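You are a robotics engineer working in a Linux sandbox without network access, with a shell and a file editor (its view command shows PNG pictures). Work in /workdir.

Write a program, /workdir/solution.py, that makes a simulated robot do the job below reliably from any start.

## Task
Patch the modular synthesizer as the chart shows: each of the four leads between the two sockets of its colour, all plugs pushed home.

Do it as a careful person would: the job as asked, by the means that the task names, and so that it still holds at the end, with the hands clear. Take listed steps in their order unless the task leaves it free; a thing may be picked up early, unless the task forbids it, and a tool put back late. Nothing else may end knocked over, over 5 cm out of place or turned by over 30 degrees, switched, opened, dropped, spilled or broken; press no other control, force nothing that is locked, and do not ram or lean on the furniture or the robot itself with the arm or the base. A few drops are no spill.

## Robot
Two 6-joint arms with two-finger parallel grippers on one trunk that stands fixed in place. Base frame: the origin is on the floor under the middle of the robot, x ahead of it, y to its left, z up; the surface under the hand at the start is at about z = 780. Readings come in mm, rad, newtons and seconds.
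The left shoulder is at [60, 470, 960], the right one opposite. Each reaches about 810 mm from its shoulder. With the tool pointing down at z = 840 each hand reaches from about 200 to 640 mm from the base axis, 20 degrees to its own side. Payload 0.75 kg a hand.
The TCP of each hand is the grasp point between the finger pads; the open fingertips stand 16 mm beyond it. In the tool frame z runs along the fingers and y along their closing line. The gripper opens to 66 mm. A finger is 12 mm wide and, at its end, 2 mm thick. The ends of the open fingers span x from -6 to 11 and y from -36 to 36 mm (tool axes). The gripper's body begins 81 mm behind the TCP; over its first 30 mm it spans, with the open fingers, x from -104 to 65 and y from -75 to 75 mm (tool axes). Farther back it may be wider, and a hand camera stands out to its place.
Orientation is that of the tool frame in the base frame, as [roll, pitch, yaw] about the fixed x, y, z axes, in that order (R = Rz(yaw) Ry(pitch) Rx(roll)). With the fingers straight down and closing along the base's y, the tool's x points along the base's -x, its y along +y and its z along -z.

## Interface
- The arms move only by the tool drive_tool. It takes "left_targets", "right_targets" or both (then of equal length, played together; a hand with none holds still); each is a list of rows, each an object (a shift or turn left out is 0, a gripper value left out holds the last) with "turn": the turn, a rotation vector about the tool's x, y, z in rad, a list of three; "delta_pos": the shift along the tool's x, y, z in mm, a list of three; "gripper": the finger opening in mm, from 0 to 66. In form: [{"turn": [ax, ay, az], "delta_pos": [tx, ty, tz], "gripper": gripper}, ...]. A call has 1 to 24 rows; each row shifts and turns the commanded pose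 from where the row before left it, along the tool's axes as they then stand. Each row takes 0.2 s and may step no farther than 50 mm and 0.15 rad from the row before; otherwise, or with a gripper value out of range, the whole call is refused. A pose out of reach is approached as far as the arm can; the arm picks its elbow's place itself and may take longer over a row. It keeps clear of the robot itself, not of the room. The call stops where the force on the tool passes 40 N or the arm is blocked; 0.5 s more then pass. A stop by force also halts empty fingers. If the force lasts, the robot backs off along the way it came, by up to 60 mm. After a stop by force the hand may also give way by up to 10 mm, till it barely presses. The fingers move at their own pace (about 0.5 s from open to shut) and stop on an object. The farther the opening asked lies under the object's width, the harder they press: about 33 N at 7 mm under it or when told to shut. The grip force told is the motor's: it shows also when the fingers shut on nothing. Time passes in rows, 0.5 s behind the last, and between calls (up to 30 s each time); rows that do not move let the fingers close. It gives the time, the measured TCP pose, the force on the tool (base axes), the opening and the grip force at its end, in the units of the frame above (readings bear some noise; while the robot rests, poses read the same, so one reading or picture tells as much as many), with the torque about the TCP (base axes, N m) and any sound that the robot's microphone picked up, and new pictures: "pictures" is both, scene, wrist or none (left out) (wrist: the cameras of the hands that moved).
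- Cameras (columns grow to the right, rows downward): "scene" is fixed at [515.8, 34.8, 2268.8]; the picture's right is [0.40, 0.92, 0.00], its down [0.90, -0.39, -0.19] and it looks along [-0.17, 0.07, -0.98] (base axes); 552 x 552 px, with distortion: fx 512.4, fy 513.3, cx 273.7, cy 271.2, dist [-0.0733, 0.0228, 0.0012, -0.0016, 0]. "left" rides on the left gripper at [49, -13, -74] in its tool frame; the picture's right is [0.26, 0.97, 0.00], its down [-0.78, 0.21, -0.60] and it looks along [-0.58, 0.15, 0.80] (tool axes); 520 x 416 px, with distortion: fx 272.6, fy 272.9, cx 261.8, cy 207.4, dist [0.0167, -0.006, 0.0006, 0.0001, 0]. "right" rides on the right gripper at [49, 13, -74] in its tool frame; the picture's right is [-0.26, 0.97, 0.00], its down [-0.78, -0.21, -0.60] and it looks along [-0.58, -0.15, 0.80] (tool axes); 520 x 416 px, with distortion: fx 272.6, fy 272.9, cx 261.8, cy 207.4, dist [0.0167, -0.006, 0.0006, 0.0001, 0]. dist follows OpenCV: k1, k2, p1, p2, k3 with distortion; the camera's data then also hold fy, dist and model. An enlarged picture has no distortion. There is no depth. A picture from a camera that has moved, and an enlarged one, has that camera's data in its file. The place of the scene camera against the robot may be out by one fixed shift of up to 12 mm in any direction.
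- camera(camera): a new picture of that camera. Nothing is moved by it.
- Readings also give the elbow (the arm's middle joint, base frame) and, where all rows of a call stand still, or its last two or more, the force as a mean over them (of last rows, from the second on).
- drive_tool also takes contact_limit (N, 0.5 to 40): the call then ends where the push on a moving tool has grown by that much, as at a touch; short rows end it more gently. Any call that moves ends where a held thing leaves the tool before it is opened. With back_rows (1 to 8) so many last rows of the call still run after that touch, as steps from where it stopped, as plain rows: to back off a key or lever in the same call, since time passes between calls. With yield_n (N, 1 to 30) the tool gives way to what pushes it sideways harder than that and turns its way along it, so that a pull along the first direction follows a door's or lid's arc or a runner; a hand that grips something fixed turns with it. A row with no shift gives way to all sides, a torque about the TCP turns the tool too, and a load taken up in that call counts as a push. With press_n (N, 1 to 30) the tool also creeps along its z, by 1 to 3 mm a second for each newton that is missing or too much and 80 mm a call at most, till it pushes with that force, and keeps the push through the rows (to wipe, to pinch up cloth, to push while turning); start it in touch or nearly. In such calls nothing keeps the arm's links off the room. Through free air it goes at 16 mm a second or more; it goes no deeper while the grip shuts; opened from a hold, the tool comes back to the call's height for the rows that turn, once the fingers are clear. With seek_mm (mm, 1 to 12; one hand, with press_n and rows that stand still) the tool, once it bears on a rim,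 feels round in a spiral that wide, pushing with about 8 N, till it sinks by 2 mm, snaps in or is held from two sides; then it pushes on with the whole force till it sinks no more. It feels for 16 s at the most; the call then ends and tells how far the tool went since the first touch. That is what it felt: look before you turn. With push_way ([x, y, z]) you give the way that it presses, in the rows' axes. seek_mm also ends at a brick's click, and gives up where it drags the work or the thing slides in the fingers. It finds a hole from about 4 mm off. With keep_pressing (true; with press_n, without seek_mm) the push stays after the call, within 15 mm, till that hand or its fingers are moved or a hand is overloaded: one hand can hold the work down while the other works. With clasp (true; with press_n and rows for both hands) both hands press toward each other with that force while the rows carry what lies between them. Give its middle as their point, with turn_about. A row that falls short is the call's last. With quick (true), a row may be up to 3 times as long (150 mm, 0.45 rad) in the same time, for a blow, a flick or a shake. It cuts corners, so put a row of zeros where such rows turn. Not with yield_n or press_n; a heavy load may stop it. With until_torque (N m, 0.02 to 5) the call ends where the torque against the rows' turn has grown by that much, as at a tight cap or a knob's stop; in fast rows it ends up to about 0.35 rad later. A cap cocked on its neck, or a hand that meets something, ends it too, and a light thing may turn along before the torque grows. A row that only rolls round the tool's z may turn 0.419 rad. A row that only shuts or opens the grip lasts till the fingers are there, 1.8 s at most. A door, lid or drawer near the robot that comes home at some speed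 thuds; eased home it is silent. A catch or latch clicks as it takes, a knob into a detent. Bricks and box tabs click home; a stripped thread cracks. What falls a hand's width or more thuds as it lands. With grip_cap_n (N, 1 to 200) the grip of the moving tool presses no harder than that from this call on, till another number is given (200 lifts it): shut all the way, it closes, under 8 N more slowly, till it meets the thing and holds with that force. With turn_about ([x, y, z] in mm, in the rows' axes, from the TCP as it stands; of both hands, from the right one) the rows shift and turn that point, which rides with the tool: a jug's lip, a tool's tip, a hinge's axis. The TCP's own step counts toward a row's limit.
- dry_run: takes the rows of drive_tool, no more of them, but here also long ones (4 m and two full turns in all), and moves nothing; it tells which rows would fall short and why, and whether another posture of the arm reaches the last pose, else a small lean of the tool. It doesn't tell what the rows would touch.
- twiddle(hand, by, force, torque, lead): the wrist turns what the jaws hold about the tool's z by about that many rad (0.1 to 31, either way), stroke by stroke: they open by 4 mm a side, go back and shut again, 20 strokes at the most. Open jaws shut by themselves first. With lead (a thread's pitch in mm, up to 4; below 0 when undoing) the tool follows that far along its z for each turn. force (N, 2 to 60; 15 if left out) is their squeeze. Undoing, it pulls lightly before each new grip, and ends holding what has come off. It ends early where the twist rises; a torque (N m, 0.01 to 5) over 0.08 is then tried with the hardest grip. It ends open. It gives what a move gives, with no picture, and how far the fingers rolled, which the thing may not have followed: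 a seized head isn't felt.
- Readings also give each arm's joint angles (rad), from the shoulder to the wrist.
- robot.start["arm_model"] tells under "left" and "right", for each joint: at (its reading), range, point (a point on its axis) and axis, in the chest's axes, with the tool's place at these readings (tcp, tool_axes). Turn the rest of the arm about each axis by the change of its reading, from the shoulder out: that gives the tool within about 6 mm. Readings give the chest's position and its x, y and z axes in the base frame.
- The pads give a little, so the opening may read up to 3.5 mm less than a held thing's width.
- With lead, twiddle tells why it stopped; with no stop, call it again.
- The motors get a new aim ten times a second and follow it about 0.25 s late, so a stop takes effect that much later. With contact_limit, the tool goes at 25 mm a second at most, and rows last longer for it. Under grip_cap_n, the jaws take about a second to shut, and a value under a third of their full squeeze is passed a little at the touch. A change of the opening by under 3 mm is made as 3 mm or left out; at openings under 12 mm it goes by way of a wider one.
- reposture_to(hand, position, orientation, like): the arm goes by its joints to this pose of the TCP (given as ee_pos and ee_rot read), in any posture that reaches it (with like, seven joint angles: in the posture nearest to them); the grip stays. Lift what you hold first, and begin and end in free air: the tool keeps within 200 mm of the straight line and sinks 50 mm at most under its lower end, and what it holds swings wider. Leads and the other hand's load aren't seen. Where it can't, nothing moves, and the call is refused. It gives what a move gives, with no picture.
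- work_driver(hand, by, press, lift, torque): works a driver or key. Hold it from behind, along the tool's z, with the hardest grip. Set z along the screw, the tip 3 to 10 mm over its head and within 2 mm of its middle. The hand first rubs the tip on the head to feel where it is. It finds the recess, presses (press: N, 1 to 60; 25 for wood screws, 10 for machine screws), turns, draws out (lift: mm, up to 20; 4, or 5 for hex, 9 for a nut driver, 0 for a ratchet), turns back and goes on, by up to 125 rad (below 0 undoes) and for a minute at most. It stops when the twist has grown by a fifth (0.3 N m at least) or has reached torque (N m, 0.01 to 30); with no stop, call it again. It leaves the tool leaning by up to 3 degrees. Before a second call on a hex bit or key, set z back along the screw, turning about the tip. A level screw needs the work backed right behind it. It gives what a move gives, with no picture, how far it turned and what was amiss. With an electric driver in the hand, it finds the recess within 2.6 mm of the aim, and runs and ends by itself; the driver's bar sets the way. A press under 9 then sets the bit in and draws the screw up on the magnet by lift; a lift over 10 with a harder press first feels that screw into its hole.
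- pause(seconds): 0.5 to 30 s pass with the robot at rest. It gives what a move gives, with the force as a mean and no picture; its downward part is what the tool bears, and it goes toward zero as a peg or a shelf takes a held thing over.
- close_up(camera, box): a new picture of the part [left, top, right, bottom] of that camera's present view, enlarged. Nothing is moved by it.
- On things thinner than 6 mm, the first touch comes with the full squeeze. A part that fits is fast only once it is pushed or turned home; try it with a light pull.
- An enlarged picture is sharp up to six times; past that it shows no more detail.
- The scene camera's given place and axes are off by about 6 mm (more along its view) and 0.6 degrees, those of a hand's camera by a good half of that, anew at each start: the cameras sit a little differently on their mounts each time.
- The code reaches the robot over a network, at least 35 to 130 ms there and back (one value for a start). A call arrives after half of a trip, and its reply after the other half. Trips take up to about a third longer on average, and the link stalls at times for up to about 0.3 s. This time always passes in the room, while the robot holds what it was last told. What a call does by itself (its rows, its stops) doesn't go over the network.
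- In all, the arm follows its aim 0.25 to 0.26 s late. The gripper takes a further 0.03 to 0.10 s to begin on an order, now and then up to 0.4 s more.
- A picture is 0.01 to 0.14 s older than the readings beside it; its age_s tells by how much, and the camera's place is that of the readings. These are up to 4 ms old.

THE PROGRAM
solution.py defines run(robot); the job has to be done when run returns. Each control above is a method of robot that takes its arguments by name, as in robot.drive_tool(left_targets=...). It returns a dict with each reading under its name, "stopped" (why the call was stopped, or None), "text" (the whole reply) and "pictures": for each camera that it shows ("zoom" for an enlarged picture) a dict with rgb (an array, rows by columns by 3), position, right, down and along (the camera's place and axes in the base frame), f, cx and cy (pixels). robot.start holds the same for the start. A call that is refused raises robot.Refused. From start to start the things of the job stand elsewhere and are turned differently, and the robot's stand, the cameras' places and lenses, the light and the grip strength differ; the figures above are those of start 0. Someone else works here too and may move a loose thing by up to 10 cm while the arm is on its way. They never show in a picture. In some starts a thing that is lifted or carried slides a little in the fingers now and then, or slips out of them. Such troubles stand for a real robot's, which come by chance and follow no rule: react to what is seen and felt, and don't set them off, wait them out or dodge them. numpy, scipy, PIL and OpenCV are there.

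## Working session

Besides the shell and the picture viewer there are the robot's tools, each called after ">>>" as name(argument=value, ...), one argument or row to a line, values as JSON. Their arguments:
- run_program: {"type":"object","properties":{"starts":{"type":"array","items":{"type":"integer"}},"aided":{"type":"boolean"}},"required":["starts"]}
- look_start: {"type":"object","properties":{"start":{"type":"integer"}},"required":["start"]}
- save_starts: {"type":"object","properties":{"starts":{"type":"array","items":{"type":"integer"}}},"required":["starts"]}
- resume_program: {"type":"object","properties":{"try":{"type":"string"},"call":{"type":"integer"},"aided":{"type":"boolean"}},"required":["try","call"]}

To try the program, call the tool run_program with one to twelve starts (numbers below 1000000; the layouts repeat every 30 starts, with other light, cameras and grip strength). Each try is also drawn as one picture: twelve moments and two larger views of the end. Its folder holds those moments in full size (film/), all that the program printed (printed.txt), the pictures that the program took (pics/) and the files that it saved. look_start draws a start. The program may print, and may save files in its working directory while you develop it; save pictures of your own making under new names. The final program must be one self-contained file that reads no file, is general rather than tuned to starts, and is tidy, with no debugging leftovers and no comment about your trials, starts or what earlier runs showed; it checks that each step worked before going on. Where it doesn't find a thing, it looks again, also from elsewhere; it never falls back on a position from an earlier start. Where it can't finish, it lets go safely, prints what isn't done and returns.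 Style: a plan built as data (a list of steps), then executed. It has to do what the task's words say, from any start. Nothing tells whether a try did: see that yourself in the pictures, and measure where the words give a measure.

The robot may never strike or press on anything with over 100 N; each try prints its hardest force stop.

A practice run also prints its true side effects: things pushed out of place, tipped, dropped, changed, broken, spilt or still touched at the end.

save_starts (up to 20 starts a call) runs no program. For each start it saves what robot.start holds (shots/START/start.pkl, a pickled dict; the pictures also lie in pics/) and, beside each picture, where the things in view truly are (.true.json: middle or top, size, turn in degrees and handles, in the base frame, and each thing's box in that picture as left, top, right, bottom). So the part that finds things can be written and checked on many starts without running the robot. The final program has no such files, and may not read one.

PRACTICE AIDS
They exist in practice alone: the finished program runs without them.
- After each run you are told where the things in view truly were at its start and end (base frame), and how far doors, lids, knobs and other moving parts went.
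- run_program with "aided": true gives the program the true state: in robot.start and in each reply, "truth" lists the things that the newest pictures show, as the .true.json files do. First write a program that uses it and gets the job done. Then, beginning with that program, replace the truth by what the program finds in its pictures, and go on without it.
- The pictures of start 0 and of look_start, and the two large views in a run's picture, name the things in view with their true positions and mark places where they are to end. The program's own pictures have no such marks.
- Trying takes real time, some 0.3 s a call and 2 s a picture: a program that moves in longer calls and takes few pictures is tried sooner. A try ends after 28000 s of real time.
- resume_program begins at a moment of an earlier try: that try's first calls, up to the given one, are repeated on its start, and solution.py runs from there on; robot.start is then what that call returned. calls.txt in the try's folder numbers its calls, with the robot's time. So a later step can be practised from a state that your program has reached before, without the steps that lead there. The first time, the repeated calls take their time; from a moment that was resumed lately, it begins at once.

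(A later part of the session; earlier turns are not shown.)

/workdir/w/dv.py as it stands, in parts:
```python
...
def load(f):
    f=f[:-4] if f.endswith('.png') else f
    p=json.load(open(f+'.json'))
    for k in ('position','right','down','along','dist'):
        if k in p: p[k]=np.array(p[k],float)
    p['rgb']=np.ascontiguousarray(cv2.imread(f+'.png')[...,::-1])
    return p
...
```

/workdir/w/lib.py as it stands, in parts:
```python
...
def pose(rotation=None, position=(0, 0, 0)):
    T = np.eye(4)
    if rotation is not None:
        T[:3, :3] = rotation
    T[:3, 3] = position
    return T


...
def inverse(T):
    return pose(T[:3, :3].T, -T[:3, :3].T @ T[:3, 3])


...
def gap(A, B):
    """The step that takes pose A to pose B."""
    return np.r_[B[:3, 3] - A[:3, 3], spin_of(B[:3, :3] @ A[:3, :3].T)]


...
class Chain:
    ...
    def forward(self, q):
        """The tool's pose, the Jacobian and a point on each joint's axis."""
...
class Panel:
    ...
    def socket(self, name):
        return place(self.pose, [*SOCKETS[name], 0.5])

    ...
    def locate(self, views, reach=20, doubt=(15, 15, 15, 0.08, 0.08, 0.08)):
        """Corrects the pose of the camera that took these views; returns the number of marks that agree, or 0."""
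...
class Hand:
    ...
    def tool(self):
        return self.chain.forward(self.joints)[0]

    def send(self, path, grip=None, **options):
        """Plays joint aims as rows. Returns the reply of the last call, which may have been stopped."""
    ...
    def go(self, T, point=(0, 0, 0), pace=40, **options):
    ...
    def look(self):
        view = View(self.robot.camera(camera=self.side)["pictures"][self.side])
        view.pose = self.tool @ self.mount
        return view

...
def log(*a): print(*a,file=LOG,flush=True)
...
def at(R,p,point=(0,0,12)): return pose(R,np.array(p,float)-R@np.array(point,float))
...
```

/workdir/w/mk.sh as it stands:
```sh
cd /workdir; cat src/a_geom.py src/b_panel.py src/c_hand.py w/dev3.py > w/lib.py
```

View /workdir/w/t.png

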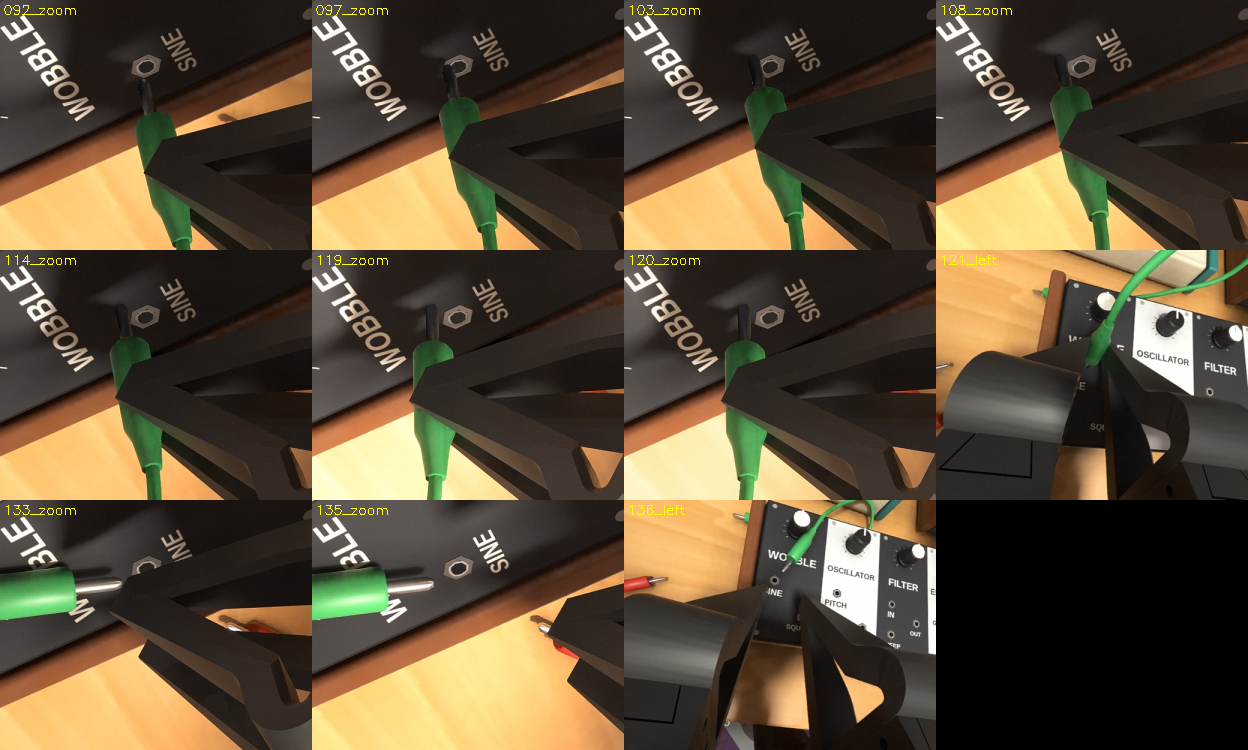

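```bash
cd /workdir
cat > solution.py <<'E'
import sys;sys.path.insert(0,'/workdir/w')
from lib import *
def run(robot):
    L,R,P,w,v,z,v2,z2,t,ax=pickle.load(open('/workdir/runs/013_start0/state.pkl','rb'));L.robot=R.robot=robot
    S=P.socket('wobble sine');Ri=L.tool[:3,:3]
    L.go(at(Ri,S+[0,0,40],t),t,pace=10)
    D=[]
    def step(a,n=1):
        L.send([a]*n);D.append((L.aims.copy(),L.joints.copy(),L.force.copy(),n))
    step(L.aims)
    base=L.aims.copy()
    for k in list(np.arange(2,25,2))+list(np.arange(22,-13,-2)): step(base+k*1e-3*np.array([1,-1,1,1,1,1]))
    step(L.aims,3);step(L.aims,3)
    rng=np.random.default_rng(0)
    for i in range(40):
        d=rng.choice([-1,1],6)*rng.uniform(0.5,6,6)*1e-3
        if i==0: sag=(np.mean([a-j for a,j,_,_ in D[8:13]],0)+np.mean([a-j for a,j,_,_ in D[-6:]],0))/2
        step(L.joints+d+sag+np.sign(d)*L.STICKING,1 if i<20 else 3);D[-1]+=(d,)
    pickle.dump(D,open('D.pkl','wb'))
E
```

```text
(no output)
```

>>> resume_program(
  try="runs/013_start0",
  call=62,
)

```text
start 0: the program ran to its end; ended at 154 s after 74 calls; force stops 0; side effects: patch green a is still touched; picture: runs/015_start0/film.png
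truly, at the start (base frame, mm): red patch lead middle [263.0, 360.0, 783.0]; red patch plug middle [289.0, 265.0, 785.0], turned -131.0 degrees; red patch plug middle [328.0, 286.0, 785.0], turned -134.0 degrees; green patch lead middle [407.0, 354.0, 783.0]; green patch plug middle [386.0, 257.0, 785.0], turned -163.0 degrees; green patch plug middle [430.0, 257.0, 785.0], turned -168.0 degrees; yellow patch lead middle [250.0, -332.0, 783.0]; yellow patch plug middle [251.0, -233.0, 785.0], turned 175.0 degrees; yellow patch plug middle [294.0, -243.0, 785.0], turned -147.0 degrees; blue patch lead middle [426.0, -301.0, 783.0]; blue patch plug middle [393.0, -207.0, 785.0], turned -163.0 degrees; blue patch plug middle [437.0, -202.0, 785.0], turned -154.0 degrees; output knob middle [412.0, -88.0, 838.0], turned to -0.0 degrees (shut -135.0, open 135.0); envelope knob middle [409.0, -29.0, 838.0], turned to -0.0 degrees (shut -135.0, open 135.0); filter knob middle [406.0, 30.0, 838.0], turned to -0.0 degrees (shut -135.0, open 135.0); wobble knob middle [400.0, 148.0, 838.0], turned to -0.0 degrees (shut -135.0, open 135.0)
truly, at the end (base frame, mm): red patch lead middle [263.0, 360.0, 783.0]; red patch plug middle [289.0, 265.0, 785.0], turned -131.0 degrees; red patch plug middle [328.0, 286.0, 785.0], turned -134.0 degrees; green patch lead middle [408.0, 116.0, 884.0]; green patch plug middle [349.0, 161.0, 880.0], turned -180.0 degrees; green patch plug middle [432.0, 194.0, 792.0], turned -176.0 degrees; yellow patch lead middle [250.0, -332.0, 783.0]; yellow patch plug middle [294.0, -243.0, 785.0], turned -147.0 degrees; blue patch lead middle [426.0, -301.0, 783.0]; blue patch plug middle [393.0, -207.0, 785.0], turned -163.0 degrees; blue patch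 plug middle [437.0, -202.0, 785.0], turned -154.0 degrees; wobble knob middle [400.0, 148.0, 838.0], turned to 0.0 degrees (shut -135.0, open 135.0); oscillator knob middle [403.0, 89.0, 838.0], turned to 0.0 degrees (shut -135.0, open 135.0); filter knob middle [406.0, 30.0, 838.0], turned to 0.0 degrees (shut -135.0, open 135.0); modular synthesizer middle [366.0, 28.0, 806.0], turned -87.0 degrees; envelope knob middle [409.0, -29.0, 838.0], turned to 0.0 degrees (shut -135.0, open 135.0)
truly, parts that move: output knob turns from -135 (shut) to 135 (open) degrees: -0 at the start, -0 to -0 on the way, -0 at the end; envelope knob turns from -135 (shut) to 135 (open) degrees: -0 at the start, -0 to -0 on the way, 0 at the end; filter knob turns from -135 (shut) to 135 (open) degrees: -0 at the start, -0 to -0 on the way, 0 at the end; wobble knob turns from -135 (shut) to 135 (open) degrees: -0 at the start, -0 to -0 on the way, 0 at the end; oscillator knob turns from -135 (shut) to 135 (open) degrees: -0 at the start, -0 to -0 on the way, 0 at the end
```

```bash
cd /workdir && python - <<'E'
import pickle,numpy as np,glob
np.set_printoptions(precision=1,suppress=True,linewidth=200,floatmode='fixed',sign=' ')
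D=pickle.load(open(sorted(glob.glob('runs/*/D.pkl'))[-1],'rb'))
a0,j0=D[0][:2];jp=j0
for d in D:
    if len(d)==4: print(((d[0]-a0)*1e3)[0].round(),'lag',(d[0]-d[1])*1e3,'mv',(d[1]-jp)*1e3)
    else: print('want',d[4]*1e3,'over',((d[1]-jp)-d[4])*np.sign(d[4])*1e3)
    jp=d[1]
E
```

```text
0.0 lag [ -0.4 -12.0  -9.7   4.1   1.2  -8.4] mv [ 0.0  0.0  0.0  0.0  0.0  0.0]
2.0 lag [  3.0 -10.9  -6.1   4.3   4.3  -2.6] mv [-1.4 -3.1 -1.6  1.8 -1.1 -3.8]
4.0 lag [  4.2 -10.7  -3.8   6.8   3.9  -2.6] mv [ 0.8 -2.3 -0.2 -0.5  2.4  2.1]
6.0 lag [  6.5 -11.1  -1.1   6.9   4.6   0.9] mv [-0.3 -1.6 -0.8  1.9  1.3 -1.6]
8.0 lag [  6.9 -11.9  -0.9   8.4  -2.6  -1.1] mv [ 1.6 -1.2  1.8  0.4  9.2  4.0]
10.0 lag [  8.1 -13.3   0.8  10.0  -1.2   0.7] mv [ 0.8 -0.5  0.4  0.4  0.6  0.2]
12.0 lag [  6.7 -15.2   4.4   9.6  -2.3   0.9] mv [ 3.3 -0.1 -1.6  2.4  3.1  1.8]
14.0 lag [  8.3 -13.7   6.2   0.7   0.4   2.4] mv [ 0.4 -3.5  0.2 10.8 -0.7  0.5]
16.0 lag [  9.6 -12.3   8.4  -0.0   0.3   5.1] mv [ 0.7 -3.4 -0.2  2.7  2.1 -0.8]
18.0 lag [  7.1 -14.5   9.6   1.4  -0.4  -0.6] mv [ 4.5  0.2  0.8  0.6  2.7  7.8]
20.0 lag [  7.8 -14.6  10.1   5.2  -0.5  -2.5] mv [ 1.4 -1.9  1.5 -1.7  2.1  3.9]
22.0 lag [  8.5 -16.7  11.0   6.9   0.1  -1.3] mv [ 1.3  0.1  1.1  0.3  1.4  0.8]
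24.0 lag [  9.3 -14.6  11.6  -0.5  -2.6   1.8] mv [ 1.2 -4.1  1.4  9.4  4.8 -1.1]
22.0 lag [  7.4 -12.3   9.2  -2.4  -4.5  -0.3] mv [-0.1 -0.2  0.4 -0.1 -0.1  0.1]
20.0 lag [  5.1 -10.2   7.1  -4.4  -6.7  -2.5] mv [ 0.3 -0.1  0.1  0.1  0.2  0.2]
18.0 lag [ 2.7 -8.6  4.4  7.4 -2.2 -4.1] mv [  0.4   0.4   0.7 -13.8  -6.5  -0.4]
16.0 lag [ 0.6 -6.2  1.4  6.9 -2.1 -7.7] mv [ 0.1 -0.3  1.0 -1.6 -2.1  1.6]
14.0 lag [ -1.5  -4.1  -1.1   4.1  -3.7 -11.6] mv [ 0.1 -0.1  0.5  0.8 -0.4  2.0]
12.0 lag [-2.6 -0.9 -3.5  0.7 -1.5 -5.2] mv [-0.9 -1.2  0.4  1.4 -4.1 -8.4]
10.0 lag [-5.3 -0.8 -3.1 -0.3 -6.2 -7.2] mv [ 0.7  1.8 -2.4 -1.0  2.7 -0.0]
8.0 lag [-4.9  1.4 -4.0 -2.5 -7.3 -6.5] mv [-2.4 -0.1 -1.1  0.2 -0.9 -2.6]
6.0 lag [-4.4  3.5 -4.7 -6.0 -5.6 -5.6] mv [-2.5 -0.2 -1.3  1.5 -3.8 -2.9]
4.0 lag [-3.6  5.9 -5.0 -6.0 -1.6 -2.1] mv [-2.8 -0.4 -1.6 -2.0 -6.0 -5.5]
2.0 lag [-3.2  6.6 -4.2 -7.8 -1.4 -0.1] mv [-2.4  1.3 -2.8 -0.2 -2.1 -4.0]
0.0 lag [-5.2  7.7 -4.0 -7.6 -3.7 -3.3] mv [-0.0  0.9 -2.2 -2.2  0.2  1.2]
-2.0 lag [-3.1  6.3 -5.1 -3.5 -3.2  2.9] mv [-4.1  3.5 -1.0 -6.0 -2.5 -8.2]
-4.0 lag [-4.1  7.0 -3.4 -3.5 -4.2  3.3] mv [-0.9  1.2 -3.6 -2.0 -0.9 -2.4]
-6.0 lag [-3.4  5.0  0.2 -6.9 -7.1  5.2] mv [-2.7  4.1 -5.6  1.4  0.8 -3.9]
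-8.0 lag [ -1.4   5.0   0.5 -11.2  -7.6   4.8] mv [-4.0  1.9 -2.3  2.3 -1.5 -1.7]
-10.0 lag [-4.0  5.3 -3.2  9.2 -0.8 -5.9] mv [  0.6   1.7   1.7 -22.4  -8.7   8.8]
-12.0 lag [-5.9  6.8 -4.8  7.3 -2.7 -8.1] mv [-0.2  0.6 -0.4 -0.2 -0.2  0.1]
-12.0 lag [-5.6  6.6 -4.7  7.4 -2.5 -7.9] mv [-0.3  0.1 -0.2 -0.0 -0.2 -0.2]
-12.0 lag [-5.4  6.3 -4.2  7.3 -2.5 -7.6] mv [-0.2  0.3 -0.5  0.1 -0.0 -0.3]
want [ 0.6  5.0  5.5 -3.8 -4.5 -3.5] over [-1.2  0.7 -0.1 -0.5  2.3  0.8]
want [ 5.2  0.7 -4.5  1.5  5.2 -3.5] over [-2.6  1.5 -6.1 -4.1 -6.5 -3.2]
want [-1.2 -4.2 -4.1 -3.9 -2.6 -6.0] over [ 2.9 -1.1  4.7 -2.1  3.0  7.0]
want [ 4.3  2.6 -1.2  4.5  3.4  2.2] over [-4.9  2.6  0.4 -6.2 -2.5  3.0]
want [-2.5 -3.6  2.3  3.8 -2.4  2.7] over [ 0.8 -0.0  0.1  2.8  2.9 -3.7]
want [-1.0  5.1 -4.8 -1.8  5.3  0.8] over [ 3.6  1.3 -2.1  9.7 -6.2  6.7]
want [ 4.9 -1.8  0.8 -2.7  1.6 -1.0] over [-1.2 -2.4 -2.7  5.0  3.7  2.8]
want [ 1.6  5.7  2.5 -1.1  4.0  5.6] over [ 0.1  4.5 -1.9  7.1  3.5  4.7]
want [-2.8 -3.9 -6.0  5.7 -3.0 -4.7] over [-0.4  1.6 -0.7  4.4  6.0  3.8]
want [-2.8 -4.5 -4.4  5.6 -1.1  4.5] over [-2.2 -2.9  2.0 -1.1  0.2  0.8]
want [ 5.3  5.9  5.8  1.3  5.8 -5.4] over [-2.7 -2.1  0.4  3.9  1.8  2.6]
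want [-4.9  5.6 -2.0 -3.5 -2.9 -5.6] over [ 3.4 -2.4 -0.7  3.3  5.4  0.7]
want [ 0.7 -4.5  0.6  4.7 -3.3  5.6] over [-1.9 -1.1 -2.0  9.0 -2.2 -7.4]
want [-2.4 -2.9 -5.8  3.6  1.9 -1.8] over [-0.5  1.3 -0.9  1.2 -2.1  0.0]
want [-2.1  3.7 -3.5 -5.0 -3.6 -2.1] over [-1.9 -0.7  2.6 -0.9 -2.8  3.1]
want [-5.8 -2.5 -3.5  3.8  5.2  1.3] over [-2.2 -0.1  0.3  4.7  4.7 -3.8]
want [ 5.0 -2.8 -5.1  0.6  2.5 -0.9] over [-2.7 -0.9  0.4  2.7 -3.3 -1.3]
want [-5.7  1.2  5.3 -0.8  2.6  2.9] over [-1.5 -0.4  5.8  9.4 -1.6  3.7]
want [-2.2 -2.0 -5.2  5.3  3.3  2.4] over [-1.3 -0.2 -1.1  3.4  0.3  0.8]
want [ 5.3  5.0  4.2 -5.8 -5.6 -4.6] over [-4.4 -3.3  5.1  0.3  4.3 -0.3]
want [ 4.2  4.4  1.4 -2.7  5.5 -3.6] over [-2.6 -3.6 11.0 16.0 -7.8 -5.3]
want [ 3.4  1.0  5.9 -3.6  0.5  4.7] over [-3.7  0.8  2.1  6.5 -0.3 -1.6]
want [ 1.5  4.2  1.6  3.7  3.8 -5.8] over [-0.7  0.3  2.6  3.5 -2.8  4.2]
want [-1.5 -2.6  0.8 -4.5  1.0  2.7] over [ 0.6 -1.4 -0.6 -1.9  1.5 -6.5]
want [ 4.7  5.5 -1.2 -0.9  0.9  5.3] over [-2.1 -1.3 -0.7  4.5  1.6  4.2]
want [ 4.2  2.2  4.4 -3.0 -3.3 -4.8] over [-4.1  0.6  0.7  1.1  5.5  3.4]
want [-4.9 -3.2 -5.9  1.5 -5.8 -4.9] over [-2.1 -0.2 -1.9 -1.6  0.3 -6.3]
want [ 4.1 -5.5  0.9  5.1 -2.6  2.3] over [ 0.9 -1.2  0.4  7.5 -2.6  0.4]
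want [ 2.8  5.3 -1.0  4.4 -4.8 -4.9] over [ -1.0   0.5  -1.2  -1.5   2.0 -10.2]
want [ 2.5 -2.8  3.5  1.1  2.7 -0.5] over [-0.4 -1.1  2.9  3.0  4.5  0.8]
want [-4.4  5.0 -5.9  5.1 -2.8 -5.9] over [ 1.1 -1.3 -2.1  0.9  5.4 -0.5]
want [ 5.5  3.1 -5.3  4.4  2.1  4.7] over [-1.3 -1.7 -2.2  0.5 -0.5 -3.2]
want [ 0.9  3.1  2.9 -2.8 -3.7 -1.2] over [ 0.5  0.5 -2.7 -1.1 -2.1  4.3]
want [-5.4  3.7 -0.7  4.4 -3.6  5.0] over [-3.1  1.2 -0.7 -4.6  2.1  8.8]
want [ 2.4  1.4 -2.7  4.6  2.9  3.7] over [-0.7  1.8  0.0  1.6  3.6  0.8]
want [ 1.5 -5.2 -3.6  3.2 -5.4 -1.0] over [-0.1 -0.1 -2.7 -3.7  1.7 -5.2]
want [-4.2  2.5 -2.3 -5.7  1.6 -3.3] over [-0.9  0.9 -0.2  6.8  1.5 -1.7]
want [ 4.8 -3.6  1.7 -3.6  0.6  4.4] over [ 0.9 -1.0  1.3  1.2  4.9 -1.8]
want [-0.9  1.9  3.7  2.7  6.0  5.6] over [-0.7  1.0  5.6  3.5  1.8  2.7]
want [-1.3 -2.2 -4.4  5.5  2.4  1.8] over [-0.6  1.0  3.0  8.3  3.0  1.7]
```

```bash
cd /tmp && python - <<'E'
import sys;sys.path.insert(0,'/workdir/w')
from lib import *
np.set_printoptions(precision=1,suppress=True,linewidth=200,floatmode='fixed',sign=' ')
L,R,P,w,v,z,v2,z2,t,ax=pickle.load(open('/workdir/runs/013_start0/state.pkl','rb'))
D=pickle.load(open('/workdir/runs/015_start0/D.pkl','rb'))
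J=L.chain.forward(D[0][1])[1];print(J[:3]/1000*10)
for i in range(1,32):
    dq=D[i][1]-D[i-1][1];da=D[i][0]-D[i-1][0];e=J@(dq-da);g=gap(L.told.forward(D[i][0])[0],L.told.forward(D[i][1])[0])
    print(i,'cmd',(J@da)[:3],'dev',e[:3],e[3:]*1e3,' off',g[:3],g[3:]*1e3)
E=np.array([D[i][1]-D[i-1][1]-D[i][4] for i in range(len(D)) if len(D[i])==5])
print(E.std(0)*1e3);print(np.corrcoef(E.T).round(1));X=E@J.T;print(X.std(0)*[1,1,1,1e3,1e3,1e3]); print(np.sqrt((J[:3]**2)@E.var(0)))
E
```

```text
[[-3.1 -0.2 -1.3 -1.0  0.5  0.0]
 [-2.7  0.5  3.2  0.5  1.9 -0.0]
 [-0.0 -3.9 -2.8 -1.0  0.5  0.0]]
1 cmd [-0.9  0.5  0.1] dev [ 1.4 -0.9  1.3] [-2.1 -0.7 -2.8]  off [ 0.1  2.3 -5.7] [12.3  5.1 -0.8]
2 cmd [-0.9  0.5  0.1] dev [ 0.9 -0.5  1.0] [-1.4 -2.8 -0.2]  off [ 1.0  1.8 -4.7] [10.9  2.3 -0.9]
3 cmd [-0.9  0.5  0.1] dev [ 1.0 -0.4  0.6] [-0.0 -0.7 -0.7]  off [ 2.1  1.5 -4.2] [10.8  1.5 -1.7]
4 cmd [-0.9  0.5  0.1] dev [ 0.6  1.3  0.3] [ 4.3 -3.5  5.4]  off [ 2.7  2.8 -3.9] [15.2 -1.8  3.8]
5 cmd [-0.9  0.5  0.1] dev [ 0.6 -0.5 -0.0] [ 0.7 -0.6 -2.1]  off [ 3.3  2.3 -3.9] [15.8 -2.5  1.7]
6 cmd [-0.9  0.5  0.1] dev [ 0.0 -1.2  0.3] [-0.8 -0.8 -0.5]  off [ 3.4  1.1 -3.6] [15.0 -3.3  1.2]
7 cmd [-0.9  0.5  0.1] dev [-0.3 -0.2  0.1] [-6.3  5.9  4.7]  off [ 3.1  0.8 -3.5] [ 8.6  2.5  5.9]
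8 cmd [-0.9  0.5  0.1] dev [ 0.6 -0.4  1.1] [-1.5 -0.9 -0.1]  off [ 3.7  0.5 -2.4] [ 7.1  1.6  5.7]
9 cmd [-0.9  0.5  0.1] dev [-0.5 -0.9 -0.3] [-2.4 -0.9  1.1]  off [ 3.3 -0.4 -2.7] [ 4.8  0.7  6.9]
10 cmd [-0.9  0.5  0.1] dev [ 0.6 -0.2  0.5] [-0.7 -2.8 -0.5]  off [ 3.9 -0.6 -2.2] [ 4.2 -2.1  6.5]
11 cmd [-0.9  0.5  0.1] dev [ 0.4 -0.2 -0.4] [ 2.1 -0.5 -1.7]  off [ 4.3 -0.8 -2.6] [ 6.2 -2.7  4.8]
12 cmd [-0.9  0.5  0.1] dev [-0.2  0.8  0.4] [-0.6  3.1  5.4]  off [ 4.1 -0.0 -2.3] [  5.7   0.6  10.0]
13 cmd [ 0.9 -0.5 -0.1] dev [-0.9  0.6  0.1] [-0.7  0.6  2.1]  off [ 3.1  0.6 -2.1] [  5.1   1.3  12.1]
14 cmd [ 0.9 -0.5 -0.1] dev [-1.0  0.5  0.1] [-0.7  0.6  2.1]  off [ 2.1  1.1 -2.0] [  4.5   1.9  14.1]
15 cmd [ 0.9 -0.5 -0.1] dev [-0.1 -1.4  0.8] [  0.2  -6.1 -12.1]  off [ 2.1 -0.2 -1.2] [ 4.5 -4.4  2.2]
16 cmd [ 0.9 -0.5 -0.1] dev [-1.0  0.3  0.0] [-2.1  0.5  0.6]  off [ 1.0  0.1 -1.2] [ 2.5 -3.8  2.9]
17 cmd [ 0.9 -0.5 -0.1] dev [-1.1  0.6 -0.1] [-2.2  1.5  3.6]  off [-0.1  0.6 -1.3] [ 0.4 -2.2  6.5]
18 cmd [ 0.9 -0.5 -0.1] dev [-1.0  0.1  0.1] [ 1.5  2.9 -4.8]  off [-1.1  0.7 -1.2] [ 1.7  0.6  1.7]
19 cmd [ 0.9 -0.5 -0.1] dev [-0.6  0.1  0.3] [ 0.9 -1.3  2.5]  off [-1.8  0.8 -0.9] [ 2.7 -0.5  4.1]
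20 cmd [ 0.9 -0.5 -0.1] dev [-0.1  0.6  0.4] [-0.6  0.7  2.1]  off [-1.9  1.4 -0.5] [ 2.1  0.2  6.2]
21 cmd [ 0.9 -0.5 -0.1] dev [-0.3  0.1  0.2] [-2.9  2.5  1.0]  off [-2.2  1.5 -0.3] [-0.8  2.7  7.2]
22 cmd [ 0.9 -0.5 -0.1] dev [ 0.1 -0.5  0.6] [-1.9  0.7 -4.3]  off [-2.2  0.9  0.4] [-2.9  3.3  2.8]
23 cmd [ 0.9 -0.5 -0.1] dev [ 0.1 -0.1  0.3] [-0.6  0.7  0.1]  off [-2.1  0.8  0.7] [-3.5  4.0  2.9]
24 cmd [ 0.9 -0.5 -0.1] dev [-0.4 -0.2  0.6] [-2.0 -1.5  1.6]  off [-2.5  0.6  1.3] [-5.4  2.6  4.6]
25 cmd [ 0.9 -0.5 -0.1] dev [ 0.9  0.7 -0.5] [ 7.5 -1.6 -5.2]  off [-1.7  1.2  0.8] [ 2.0  0.9 -0.7]
26 cmd [ 0.9 -0.5 -0.1] dev [-0.0 -0.6  0.8] [-1.2 -1.3 -0.6]  off [-1.7  0.6  1.6] [ 0.8 -0.4 -1.3]
27 cmd [ 0.9 -0.5 -0.1] dev [ 0.4 -0.1  0.0] [ 0.8  0.8  3.5]  off [-1.3  0.4  1.7] [ 1.5  0.4  2.1]
28 cmd [ 0.9 -0.5 -0.1] dev [ 0.3  0.8 -0.3] [-1.4  2.6  5.4]  off [-1.0  1.2  1.4] [ 0.0  3.0  7.5]
29 cmd [ 0.9 -0.5 -0.1] dev [ 0.4 -1.9  0.7] [ -3.1 -10.4 -13.0]  off [-0.6 -0.7  2.1] [-2.8 -7.4 -5.3]
30 cmd [ 0.9 -0.5 -0.1] dev [-0.8  0.4  0.0] [-0.7  0.6  2.1]  off [-1.5 -0.3  2.1] [-3.5 -6.7 -3.2]
31 cmd [ 0.0  0.0  0.0] dev [ 0.1 -0.0 -0.0] [-0.0  0.0  0.0]  off [-1.4 -0.3  2.1] [-3.5 -6.7 -3.2]
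[ 2.0  1.6  2.9  5.1  3.5  4.1]
[[ 1.0  0.2 -0.2  0.2  0.5  0.1]
 [ 0.2  1.0 -0.4 -0.0  0.4  0.1]
 [-0.2 -0.4  1.0 -0.5 -0.5  0.4]
 [ 0.2 -0.0 -0.5  1.0  0.4 -0.5]
 [ 0.5  0.4 -0.5  0.4  1.0 -0.2]
 [ 0.1  0.1  0.4 -0.5 -0.2  1.0]]
[ 0.8  0.8  0.7  3.4  3.0  3.5]
[ 0.9  1.3  1.1]
```

```bash
cd /workdir && cat > solution.py <<'E'
import sys;sys.path.insert(0,'/workdir/w')
from lib import *
def run(robot):
    np.set_printoptions(precision=1,suppress=True,linewidth=200,floatmode='fixed',sign=' ')
    L,R,P,w,v,z,v2,z2,t,ax=pickle.load(open('/workdir/runs/013_start0/state.pkl','rb'));L.robot=R.robot=robot
    S=P.socket('wobble sine');Ri=L.tool[:3,:3]
    L.go(at(Ri,S+[0,0,50],t),t,pace=10)
    def step(d):
        j=L.joints;L.send([L.aims+np.array(d)*1e-3]);log('lag',(L.aims-L.joints)*1e3,'mv',(L.joints-j)*1e3)
    for name,d,n in (('j6',[0,0,0,0,0,2],14),('j4',[0,0,0,2,0,0],16),('j5',[0,0,0,0,2,0],12),('j1 pre',[14,0,0,0,0,0],1),('j1',[.6,0,0,0,0,0],12),('j4 big',[0,0,0,-12,0,0],5)):
        log(name)
        for i in range(n): step(d)
E
```

```text
(no output)
```

>>> resume_program(
  try="runs/013_start0",
  call=62,
)

```text
start 0: the program ran to its end; ended at 135 s after 61 calls; force stops 0; side effects: patch green a is still touched; picture: runs/016_start0/film.png
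truly, at the start (base frame, mm): red patch lead middle [263.0, 360.0, 783.0]; red patch plug middle [289.0, 265.0, 785.0], turned -131.0 degrees; red patch plug middle [328.0, 286.0, 785.0], turned -134.0 degrees; green patch lead middle [407.0, 354.0, 783.0]; green patch plug middle [386.0, 257.0, 785.0], turned -163.0 degrees; green patch plug middle [430.0, 257.0, 785.0], turned -168.0 degrees; yellow patch lead middle [250.0, -332.0, 783.0]; yellow patch plug middle [251.0, -233.0, 785.0], turned 175.0 degrees; yellow patch plug middle [294.0, -243.0, 785.0], turned -147.0 degrees; blue patch lead middle [426.0, -301.0, 783.0]; blue patch plug middle [393.0, -207.0, 785.0], turned -163.0 degrees; blue patch plug middle [437.0, -202.0, 785.0], turned -154.0 degrees; output knob middle [412.0, -88.0, 838.0], turned to -0.0 degrees (shut -135.0, open 135.0); envelope knob middle [409.0, -29.0, 838.0], turned to -0.0 degrees (shut -135.0, open 135.0); filter knob middle [406.0, 30.0, 838.0], turned to -0.0 degrees (shut -135.0, open 135.0); wobble knob middle [400.0, 148.0, 838.0], turned to -0.0 degrees (shut -135.0, open 135.0)
truly, at the end (base frame, mm): red patch lead middle [263.0, 360.0, 783.0]; red patch plug middle [289.0, 265.0, 785.0], turned -131.0 degrees; red patch plug middle [328.0, 286.0, 785.0], turned -134.0 degrees; green patch lead middle [406.0, 121.0, 901.0]; green patch plug middle [346.0, 161.0, 911.0], turned -178.0 degrees; green patch plug middle [432.0, 195.0, 794.0], turned -174.0 degrees; yellow patch lead middle [250.0, -332.0, 783.0]; yellow patch plug middle [294.0, -243.0, 785.0], turned -147.0 degrees; blue patch lead middle [426.0, -301.0, 783.0]; blue patch plug middle [393.0, -207.0, 785.0], turned -163.0 degrees; blue patch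 plug middle [437.0, -202.0, 785.0], turned -154.0 degrees; wobble knob middle [400.0, 148.0, 838.0], turned to -0.0 degrees (shut -135.0, open 135.0); oscillator knob middle [403.0, 89.0, 838.0], turned to -0.0 degrees (shut -135.0, open 135.0); filter knob middle [406.0, 30.0, 838.0], turned to -0.0 degrees (shut -135.0, open 135.0); modular synthesizer middle [366.0, 28.0, 806.0], turned -87.0 degrees; envelope knob middle [409.0, -29.0, 838.0], turned to -0.0 degrees (shut -135.0, open 135.0)
truly, parts that move: output knob turns from -135 (shut) to 135 (open) degrees: -0 at the start, -0 to -0 on the way, -0 at the end; envelope knob turns from -135 (shut) to 135 (open) degrees: -0 at the start, -0 to -0 on the way, -0 at the end; filter knob turns from -135 (shut) to 135 (open) degrees: -0 at the start, -0 to -0 on the way, -0 at the end; wobble knob turns from -135 (shut) to 135 (open) degrees: -0 at the start, -0 to -0 on the way, -0 at the end; oscillator knob turns from -135 (shut) to 135 (open) degrees: -0 at the start, -0 to -0 on the way, -0 at the end
```

```bash
cd /workdir && cat $(ls -d runs/* | tail -1)/log.txt
```

```text
j6
lag [  0.2 -11.0  -9.7   0.7   3.0  -1.8] mv [-0.1 -0.0 -0.9  0.9  1.0 -0.6]
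lag [ -0.4 -11.0  -9.6   3.3   2.4  -3.3] mv [ 0.7 -0.0 -0.1 -2.6  0.6  3.5]
lag [  0.6 -11.2  -7.2   1.9   1.9   1.8] mv [-1.0  0.1 -2.4  1.4  0.5 -3.1]
lag [  1.1 -10.8  -6.4   0.5  -0.0   3.0] mv [-0.5 -0.3 -0.8  1.5  2.0  0.8]
lag [  1.1 -10.9  -5.4   0.2   0.1   4.3] mv [-0.0  0.1 -1.0  0.3 -0.1  0.6]
lag [  0.3 -10.8  -6.0   3.0  -0.3   4.4] mv [ 0.8 -0.2  0.6 -2.9  0.4  1.9]
lag [  0.8 -10.5  -4.9   1.0  -0.4   6.8] mv [-0.5 -0.2 -1.1  2.0  0.1 -0.4]
lag [  1.0 -10.7  -4.3   0.7  -0.5   9.4] mv [-0.2  0.1 -0.6  0.3  0.1 -0.7]
lag [  1.1 -10.7  -3.5   0.2  -0.6  11.6] mv [-0.1  0.0 -0.9  0.4  0.1 -0.2]
lag [  0.8 -10.3  -4.1   3.1  -1.8   2.8] mv [ 0.3 -0.3  0.6 -2.9  1.2 10.8]
lag [ 1.0 -9.4 -4.1  2.5 -2.2  5.9] mv [-0.1 -0.9  0.0  0.6  0.4 -1.1]
lag [ 1.0 -9.3 -3.0  1.5 -3.2  8.0] mv [-0.0 -0.1 -1.1  1.0  1.0 -0.1]
lag [ 0.3 -9.4 -3.7  0.1 -4.4  6.3] mv [ 0.7  0.1  0.6  1.4  1.2  3.7]
lag [ 0.8 -8.3 -4.4  1.0 -2.3  8.3] mv [-0.6 -1.1  0.7 -0.9 -2.1 -0.0]
j4
lag [ 0.5 -8.9 -3.2  2.0 -3.9  7.0] mv [ 0.4  0.6 -1.2  1.0  1.6  1.3]
lag [ 0.6 -9.1 -2.5  3.7 -4.2  5.3] mv [-0.1  0.2 -0.6  0.2  0.3  1.6]
lag [ 0.4 -9.1 -2.1  5.4 -4.5  5.8] mv [ 0.1  0.0 -0.5  0.4  0.3 -0.4]
lag [ 0.1 -9.2 -1.2  6.8 -5.8  0.6] mv [ 0.4  0.1 -0.9  0.6  1.3  5.1]
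lag [ 0.4 -8.3 -2.2 10.0 -3.7  0.0] mv [-0.3 -0.9  1.0 -1.1 -2.1  0.6]
lag [ 0.9 -8.4 -0.4  7.8 -4.8  2.7] mv [-0.5  0.1 -1.7  4.2  1.1 -2.6]
lag [ 1.3 -7.2 -1.8 11.0 -2.6  2.0] mv [-0.4 -1.2  1.4 -1.3 -2.2  0.7]
lag [ 0.8 -8.2 -1.1  3.6 -3.4 -1.4] mv [ 0.4  1.0 -0.7  9.5  0.7  3.4]
lag [ 0.4 -8.9  0.3  4.3 -5.3 -1.8] mv [ 0.4  0.7 -1.5  1.3  2.0  0.4]
lag [ 0.4 -8.7  0.4  6.1 -5.5 -1.4] mv [ 0.0 -0.2 -0.1  0.3  0.2 -0.4]
lag [ 0.3 -8.9  0.8  8.0 -5.6 -1.3] mv [ 0.1  0.2 -0.4  0.1  0.1 -0.1]
lag [ 0.7 -7.7 -0.6 11.2 -3.4 -2.0] mv [-0.4 -1.2  1.4 -1.3 -2.2  0.7]
lag [ 0.6 -7.7  0.0  3.2  1.4 -0.8] mv [ 0.1 -0.1 -0.6 10.0 -4.9 -1.2]
lag [ 0.6 -7.7  0.0  5.2  1.4 -0.8] mv [ 0.0  0.0  0.0  0.0  0.0  0.0]
lag [ 0.3 -7.4 -0.6  8.4  3.3 -1.9] mv [ 0.2 -0.3  0.6 -1.1 -1.8  1.1]
lag [ 0.7 -7.0  0.1  0.5 -2.0 -1.3] mv [-0.4 -0.4 -0.7  9.9  5.2 -0.6]
j5
lag [ 0.6 -7.2  0.5  0.4 -0.1 -1.3] mv [ 0.1  0.2 -0.4  0.1  0.1 -0.1]
lag [ 0.6 -7.0  0.6  0.1  1.7 -0.9] mv [ 0.0 -0.2 -0.1  0.2  0.2 -0.4]
lag [ 0.9 -6.9  0.9 -0.1  3.7 -0.3] mv [-0.3 -0.1 -0.3  0.2  0.0 -0.6]
lag [ 1.4 -6.0  0.2  6.7  5.7 -1.0] mv [-0.5 -0.8  0.6 -6.7 -0.0  0.6]
lag [ 0.5 -6.4  0.2  8.2  4.8 -2.8] mv [ 0.9  0.4  0.1 -1.6  2.9  1.8]
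lag [ 0.5 -5.8 -1.0  4.9 -0.2 -3.8] mv [-0.0 -0.6  1.1  3.3  7.0  1.0]
lag [ 0.4 -5.8 -0.5  4.5  1.5 -3.4] mv [ 0.1  0.0 -0.5  0.4  0.3 -0.4]
lag [ 0.8 -5.7 -0.7  4.7  3.8 -3.2] mv [-0.4 -0.1  0.2 -0.2 -0.3 -0.1]
lag [ 0.7 -5.8 -0.1  4.0  4.8 -3.3] mv [ 0.1  0.1 -0.6  0.7  1.0  0.1]
lag [ 0.9 -5.9  0.0  4.1  7.0 -3.1] mv [-0.3  0.1 -0.2 -0.0 -0.2 -0.2]
lag [ 1.3 -6.4  0.9  0.2  1.8 -2.9] mv [-0.4  0.5 -0.9  3.9  7.2 -0.2]
lag [ 1.2 -6.4  1.9 -1.5  1.3 -1.3] mv [ 0.1  0.0 -1.0  1.7  2.5 -1.6]
j1 pre
lag [ 8.5 -6.2  1.9  3.4 -1.8 -0.2] mv [ 6.7 -0.2  0.1 -5.0  3.2 -1.0]
j1
lag [ 8.4 -6.5  2.0  5.8 -2.9 -2.2] mv [ 0.7  0.3 -0.1 -2.3  1.1  2.0]
lag [ 8.7 -6.4  1.8  5.7 -3.1 -2.4] mv [ 0.3 -0.1  0.1  0.0  0.2  0.2]
lag [ 8.7 -6.2  1.6  6.2 -2.1 -1.8] mv [ 0.6 -0.2  0.2 -0.5 -0.9 -0.7]
lag [ 9.1 -5.9  1.6  5.9 -2.5 -1.6] mv [ 0.3 -0.3  0.0  0.3  0.3 -0.2]
lag [ 9.7 -5.7  1.2  6.5 -1.4 -2.0] mv [-0.1 -0.2  0.4 -0.6 -1.0  0.4]
lag [10.1 -5.3  1.2  6.2 -1.8 -1.9] mv [ 0.3 -0.3  0.0  0.3  0.3 -0.2]
lag [ 9.4 -5.2  1.0  6.5 -1.3 -1.5] mv [ 1.3 -0.1  0.2 -0.2 -0.5 -0.3]
lag [10.0 -5.2  1.0  6.5 -1.3 -1.5] mv [ 0.0  0.0  0.0  0.0  0.0  0.0]
lag [10.2 -5.1  1.3  6.1 -1.7 -1.3] mv [ 0.4 -0.1 -0.3  0.4  0.5 -0.2]
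lag [10.8 -5.1  1.3  6.1 -1.7 -1.3] mv [-0.0  0.0 -0.0 -0.0  0.0  0.0]
lag [11.0 -5.3  1.8  4.8  1.1 -2.1] mv [ 0.4  0.2 -0.5  1.3 -2.8  0.8]
lag [12.2 -5.1  2.1  2.1  1.8  0.3] mv [-0.6 -0.3 -0.3  2.7 -0.8 -2.4]
j4 big
lag [11.7 -4.7  1.8 -0.0  2.9  0.5] mv [ 0.5 -0.4  0.3 -9.9 -1.0 -0.2]
lag [ 9.9 -4.3  0.2  0.3 -3.3 -2.5] mv [  1.8  -0.3   1.6 -12.4   6.2   3.0]
lag [10.1 -4.7  1.6 -4.9 -2.1 -0.0] mv [-0.2  0.3 -1.4 -6.8 -1.2 -2.5]
lag [ 9.6 -4.0  1.2 -5.4  2.1  0.4] mv [  0.5  -0.6   0.4 -11.5  -4.2  -0.5]
lag [ 9.2 -3.6  1.2 -3.5 -2.2  0.5] mv [  0.4  -0.4  -0.1 -13.9   4.3  -0.1]
```

```bash
cd /workdir && cat > solution.py <<'E'
import sys;sys.path.insert(0,'/workdir/w')
from lib import *
def run(robot):
    np.set_printoptions(precision=1,suppress=True,linewidth=200,floatmode='fixed',sign=' ')
    L,R,P,w,v,z,v2,z2,t,ax=pickle.load(open('/workdir/runs/013_start0/state.pkl','rb'));L.robot=R.robot=robot
    S=P.socket('wobble sine');Ri=L.tool[:3,:3]
    r=L.go(at(Ri,S+[0,0,25],t),t,pace=10)
    log(r['left_joint angles'],r['left_ee_pos'],r['left_ee_rot'])
    raw=lambda r:np.array(r['left_joint angles'])[L.told.moving]
    j0=raw(r);T0=L.tool;C0=[]
    def step(d):
        r=L.send([L.aims+np.array(d)*1e-3]);v=L.look();n=P.locate([v],4);T=v.pose@inverse(L.mount)
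        if not C0: C0.append(gap(L.tool,T))
        g=gap(T0,L.tool);h=gap(T0,T)-C0[0]
        log('raw',((raw(r)-j0)*1e3).round().astype(int),'read',g[:3],g[3:]*1e3,'cam',n,h[:3],h[3:]*1e3)
    for name,d,n in (('rest',[0]*6,4),('j6',[0,0,0,0,0,2],12),('j4',[0,0,0,2,0,0],12),('j2',[0,2,0,0,0,0],14)):
        log(name)
        for i in range(n): step(d)
E
```

```text
(no output)
```

>>> resume_program(
  try="runs/013_start0",
  call=62,
)

```text
start 0: the program ran to its end; ended at 134 s after 85 calls; force stops 0; side effects: patch green a is still touched; picture: runs/017_start0/film.png
truly, at the start (base frame, mm): red patch lead middle [263.0, 360.0, 783.0]; red patch plug middle [289.0, 265.0, 785.0], turned -131.0 degrees; red patch plug middle [328.0, 286.0, 785.0], turned -134.0 degrees; green patch lead middle [407.0, 354.0, 783.0]; green patch plug middle [386.0, 257.0, 785.0], turned -163.0 degrees; green patch plug middle [430.0, 257.0, 785.0], turned -168.0 degrees; yellow patch lead middle [250.0, -332.0, 783.0]; yellow patch plug middle [251.0, -233.0, 785.0], turned 175.0 degrees; yellow patch plug middle [294.0, -243.0, 785.0], turned -147.0 degrees; blue patch lead middle [426.0, -301.0, 783.0]; blue patch plug middle [393.0, -207.0, 785.0], turned -163.0 degrees; blue patch plug middle [437.0, -202.0, 785.0], turned -154.0 degrees; output knob middle [412.0, -88.0, 838.0], turned to -0.0 degrees (shut -135.0, open 135.0); envelope knob middle [409.0, -29.0, 838.0], turned to -0.0 degrees (shut -135.0, open 135.0); filter knob middle [406.0, 30.0, 838.0], turned to -0.0 degrees (shut -135.0, open 135.0); wobble knob middle [400.0, 148.0, 838.0], turned to -0.0 degrees (shut -135.0, open 135.0)
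truly, at the end (base frame, mm): red patch lead middle [263.0, 360.0, 783.0]; red patch plug middle [289.0, 265.0, 785.0], turned -131.0 degrees; red patch plug middle [328.0, 286.0, 785.0], turned -134.0 degrees; green patch lead middle [405.0, 121.0, 886.0]; green patch plug middle [343.0, 163.0, 872.0], turned -177.0 degrees; green patch plug middle [432.0, 195.0, 793.0], turned -175.0 degrees; yellow patch lead middle [250.0, -332.0, 783.0]; yellow patch plug middle [294.0, -243.0, 785.0], turned -147.0 degrees; blue patch lead middle [426.0, -301.0, 783.0]; blue patch plug middle [393.0, -207.0, 785.0], turned -163.0 degrees; blue patch plug middle [437.0, -202.0, 785.0], turned -154.0 degrees; wobble knob middle [400.0, 148.0, 838.0], turned to -0.0 degrees (shut -135.0, open 135.0); oscillator knob middle [403.0, 89.0, 838.0], turned to -0.0 degrees (shut -135.0, open 135.0); modular synthesizer middle [366.0, 28.0, 806.0], turned -87.0 degrees; filter knob middle [406.0, 30.0, 838.0], turned to -0.0 degrees (shut -135.0, open 135.0); envelope knob middle [409.0, -29.0, 838.0], turned to -0.0 degrees (shut -135.0, open 135.0)
truly, parts that move: output knob turns from -135 (shut) to 135 (open) degrees: -0 at the start, -0 to -0 on the way, -0 at the end; envelope knob turns from -135 (shut) to 135 (open) degrees: -0 at the start, -0 to -0 on the way, -0 at the end; filter knob turns from -135 (shut) to 135 (open) degrees: -0 at the start, -0 to -0 on the way, -0 at the end; wobble knob turns from -135 (shut) to 135 (open) degrees: -0 at the start, -0 to -0 on the way, -0 at the end; oscillator knob turns from -135 (shut) to 135 (open) degrees: -0 at the start, -0 to -0 on the way, -0 at the end
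```

```bash
cd /workdir && cat $(ls -d runs/* | tail -1)/log.txt
```

```text
[1.171, 0.216, 0.0, 2.142, -1.107, 0.803, -1.108] [328.6, 164.0, 883.7] [3.11, -0.766, 0.059]
rest
raw [ 0  0 -2  0  2  0] read [-0.0 -0.1  0.2] [ 0.0  0.0  0.0] cam 21 [-0.0 -0.1  0.2] [ 0.0  0.0  0.0]
raw [ 0  0 -2  2  2  0] read [ 0.1 -0.3  0.5] [-0.7 -0.0  1.3] cam 18 [-0.5 -0.3 -0.2] [ -2.0 -13.5  -1.1]
raw [ 0  0 -2  2  2  0] read [ 0.6 -0.8  1.2] [-2.1 -2.1 -0.1] cam 18 [-0.4 -0.5  0.0] [ -3.0 -14.9  -1.0]
raw [ 0  0 -4  2  2  0] read [ 0.7 -1.0  1.5] [-2.1 -2.1  2.0] cam 20 [ 0.4 -0.6  1.0] [-3.3 -0.4  0.3]
j6
raw [ 0 -1 -4  2  2  0] read [ 0.8 -1.1  1.7] [-3.5 -2.2  0.6] cam 19 [ 0.6 -0.7  1.1] [-5.1 -0.4 -0.4]
raw [ 0 -1 -4  2  2  0] read [ 0.7 -1.4  1.8] [-3.5 -2.1  1.6] cam 21 [ 0.4 -1.0  1.7] [-2.9 -3.1  0.0]
raw [ 0 -1 -6  2  2  0] read [ 0.8 -1.5  2.0] [-4.9 -2.2  0.2] cam 18 [ 0.0 -1.1  1.2] [ -5.3 -14.2  -0.7]
raw [ 0 -1 -6  4  2 -6] read [ 0.8 -1.6  2.1] [-2.7 -2.1 -2.7] cam 18 [-0.1 -1.1  1.2] [ -2.9 -14.8  -3.1]
raw [ 0 -1 -6  2  2  1] read [ 1.1 -1.4  2.4] [-7.1 -4.4  4.0] cam 22 [ 0.7 -1.5  2.8] [-4.4 -2.4  3.2]
raw [ 0 -1 -6  0  2  5] read [ 1.3 -1.6  2.7] [-9.9 -4.6  4.2] cam 21 [ 1.1 -1.5  3.2] [-8.1 -0.9  4.5]
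raw [ 0 -3 -6  0  2  5] read [ 1.4 -1.7  2.9] [-11.4  -3.7   4.8] cam 21 [ 1.2 -1.6  3.3] [-8.7 -1.2  4.3]
raw [ 0 -3 -7  0  2  5] read [ 1.3 -1.7  3.2] [-11.4  -3.6   4.8] cam 19 [ 1.2 -1.6  3.1] [-11.9  -2.7   4.5]
raw [ 0 -3 -7  0  2  5] read [ 1.3 -1.7  3.4] [-10.6  -5.6   5.5] cam 21 [ 1.4 -1.7  3.4] [-11.5  -1.0   4.4]
raw [ 0 -3 -7  4  2  5] read [ 1.1 -1.7  3.3] [-12.1  -4.7   7.1] cam 22 [ 1.1 -1.6  3.2] [-14.0   0.7   7.0]
raw [ 0 -3 -7  4  2  7] read [ 1.1 -1.8  3.5] [-13.6  -4.8   9.7] cam 21 [ 1.1 -1.7  3.2] [-16.0  -1.5   7.4]
raw [ 0 -3 -7  4  2  7] read [ 1.2 -1.9  3.7] [-15.0  -4.9   8.3] cam 21 [ 1.2 -1.8  3.3] [-16.8  -1.4   7.5]
j4
raw [ 0 -3 -7  4  3  7] read [ 1.5 -2.1  4.0] [-15.7  -5.0   9.6] cam 21 [ 1.3 -1.9  3.7] [-16.6  -0.4   8.0]
raw [-2 -5 -7  4  2 10] read [ 1.5 -2.1  4.1] [-17.2  -5.1  11.2] cam 20 [ 1.3 -1.9  3.6] [-20.0  -2.5  10.1]
raw [-2 -5 -7  4  2 17] read [ 1.5 -2.0  4.2] [-23.1  -3.6  14.5] cam 20 [ 1.2 -2.0  3.7] [-24.2  -3.9  15.0]
raw [-2 -5 -9  4  2 17] read [ 1.5 -2.1  4.3] [-23.9  -3.7  17.8] cam 21 [ 1.1 -2.1  4.0] [-23.8  -5.5  16.0]
raw [ 0 -5 -9  4  2 21] read [ 1.5 -2.1  4.3] [-26.1  -3.9  20.7] cam 21 [ 1.0 -2.1  4.1] [-26.4  -5.7  18.4]
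raw [ 0 -5 -9 14  7 22] read [ 0.6 -0.8  3.6] [-26.6   1.0  30.7] cam 22 [ 0.7 -0.6  3.5] [-27.3   5.0  29.0]
raw [ 0 -5 -9 14  7 21] read [ 0.6 -0.9  3.8] [-26.6   1.0  30.7] cam 22 [ 0.7 -0.7  3.7] [-27.8   5.1  29.2]
raw [ 0 -5 -9 14  7 21] read [ 0.6 -1.0  3.9] [-28.0  -0.1  29.3] cam 19 [-0.3 -0.9  2.9] [-28.9 -14.6  28.2]
raw [ 0 -5 -9 20  9 22] read [ 0.2 -0.8  3.6] [-29.7   2.7  33.9] cam 22 [ 0.2 -0.5  3.5] [-29.8   8.1  33.7]
raw [  0  -5 -11  23   9  21] read [ 0.2 -0.8  3.6] [-29.9   4.7  35.0] cam 22 [ 0.1 -0.6  3.5] [-30.5   9.1  34.3]
raw [  0  -5 -11  23   9  21] read [ 0.2 -0.9  3.7] [-31.3   4.6  33.6] cam 22 [ 0.1 -0.7  3.6] [-30.9   8.8  34.3]
raw [  0  -5 -11  23   9  21] read [ 0.3 -1.0  3.8] [-31.3   4.6  35.6] cam 19 [-0.3 -0.9  3.9] [-29.7   4.5  35.4]
j2
raw [  0  -7 -11  20   7  21] read [ 0.4 -1.6  3.8] [-32.5   2.5  30.1] cam 20 [ 0.0 -1.4  3.8] [-32.5   4.0  31.6]
raw [  0  -7 -11  18   7  22] read [ 0.6 -1.7  4.0] [-32.5   2.5  30.1] cam 22 [ 0.1 -1.6  4.1] [-31.2   1.2  30.6]
raw [  0  -7 -11  20   3  24] read [ 0.3 -2.0  3.7] [-34.9   4.2  32.0] cam 21 [ 0.0 -1.7  3.6] [-35.1   8.4  31.9]
raw [  0  -5 -11  25   5  21] read [-0.1 -1.7  3.3] [-33.8   7.4  35.5] cam 21 [-0.3 -1.5  3.4] [-34.3  11.3  33.3]
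raw [  0  -5 -11  25   5  21] read [-0.1 -1.7  3.3] [-33.7   7.4  33.5] cam 21 [-0.3 -1.5  3.4] [-34.2  11.4  33.3]
raw [  0  -5 -11  21   5  21] read [-0.1 -1.7  2.9] [-32.1   5.5  32.8] cam 21 [-0.1 -1.6  3.0] [-32.4   9.7  31.3]
raw [  0  -3 -11  21   3  21] read [-0.1 -1.7  2.8] [-30.7   5.6  33.2] cam 21 [-0.1 -1.6  2.9] [-32.0   9.7  31.0]
raw [  0  -1 -11  21   3  21] read [ 0.1 -1.9  2.3] [-31.6   8.6  30.6] cam 21 [-0.2 -1.8  2.1] [-31.2  11.6  30.3]
raw [  0   0 -11  23   3  21] read [-0.2 -1.1  0.9] [-27.2   8.0  32.7] cam 21 [-0.2 -1.3  1.0] [-27.5  13.3  31.8]
raw [  0   4 -11  23   5  21] read [-0.1 -1.2 -0.1] [-23.6   8.3  34.2] cam 22 [-0.5 -1.0 -0.2] [-22.8   9.2  32.7]
raw [  0   4 -11  21   5  22] read [ 0.0 -1.3 -0.0] [-23.6   8.3  34.2] cam 20 [-0.1 -1.0 -0.3] [-25.1  11.0  31.9]
raw [  0   7 -11  18   5  26] read [-0.0 -1.3 -0.8] [-23.5   7.2  32.1] cam 22 [-0.2 -1.2 -0.8] [-22.0   7.5  32.1]
raw [  0   9 -11  16   3  29] read [ 0.2 -1.5 -1.7] [-23.6   7.2  32.1] cam 22 [-0.2 -1.4 -1.6] [-22.2   6.8  31.9]
raw [  0  13 -11  28   7  21] read [-1.0  0.2 -3.8] [-16.9  15.9  36.1] cam 18 [-1.8  0.3 -4.6] [-16.6   4.6  35.8]
```

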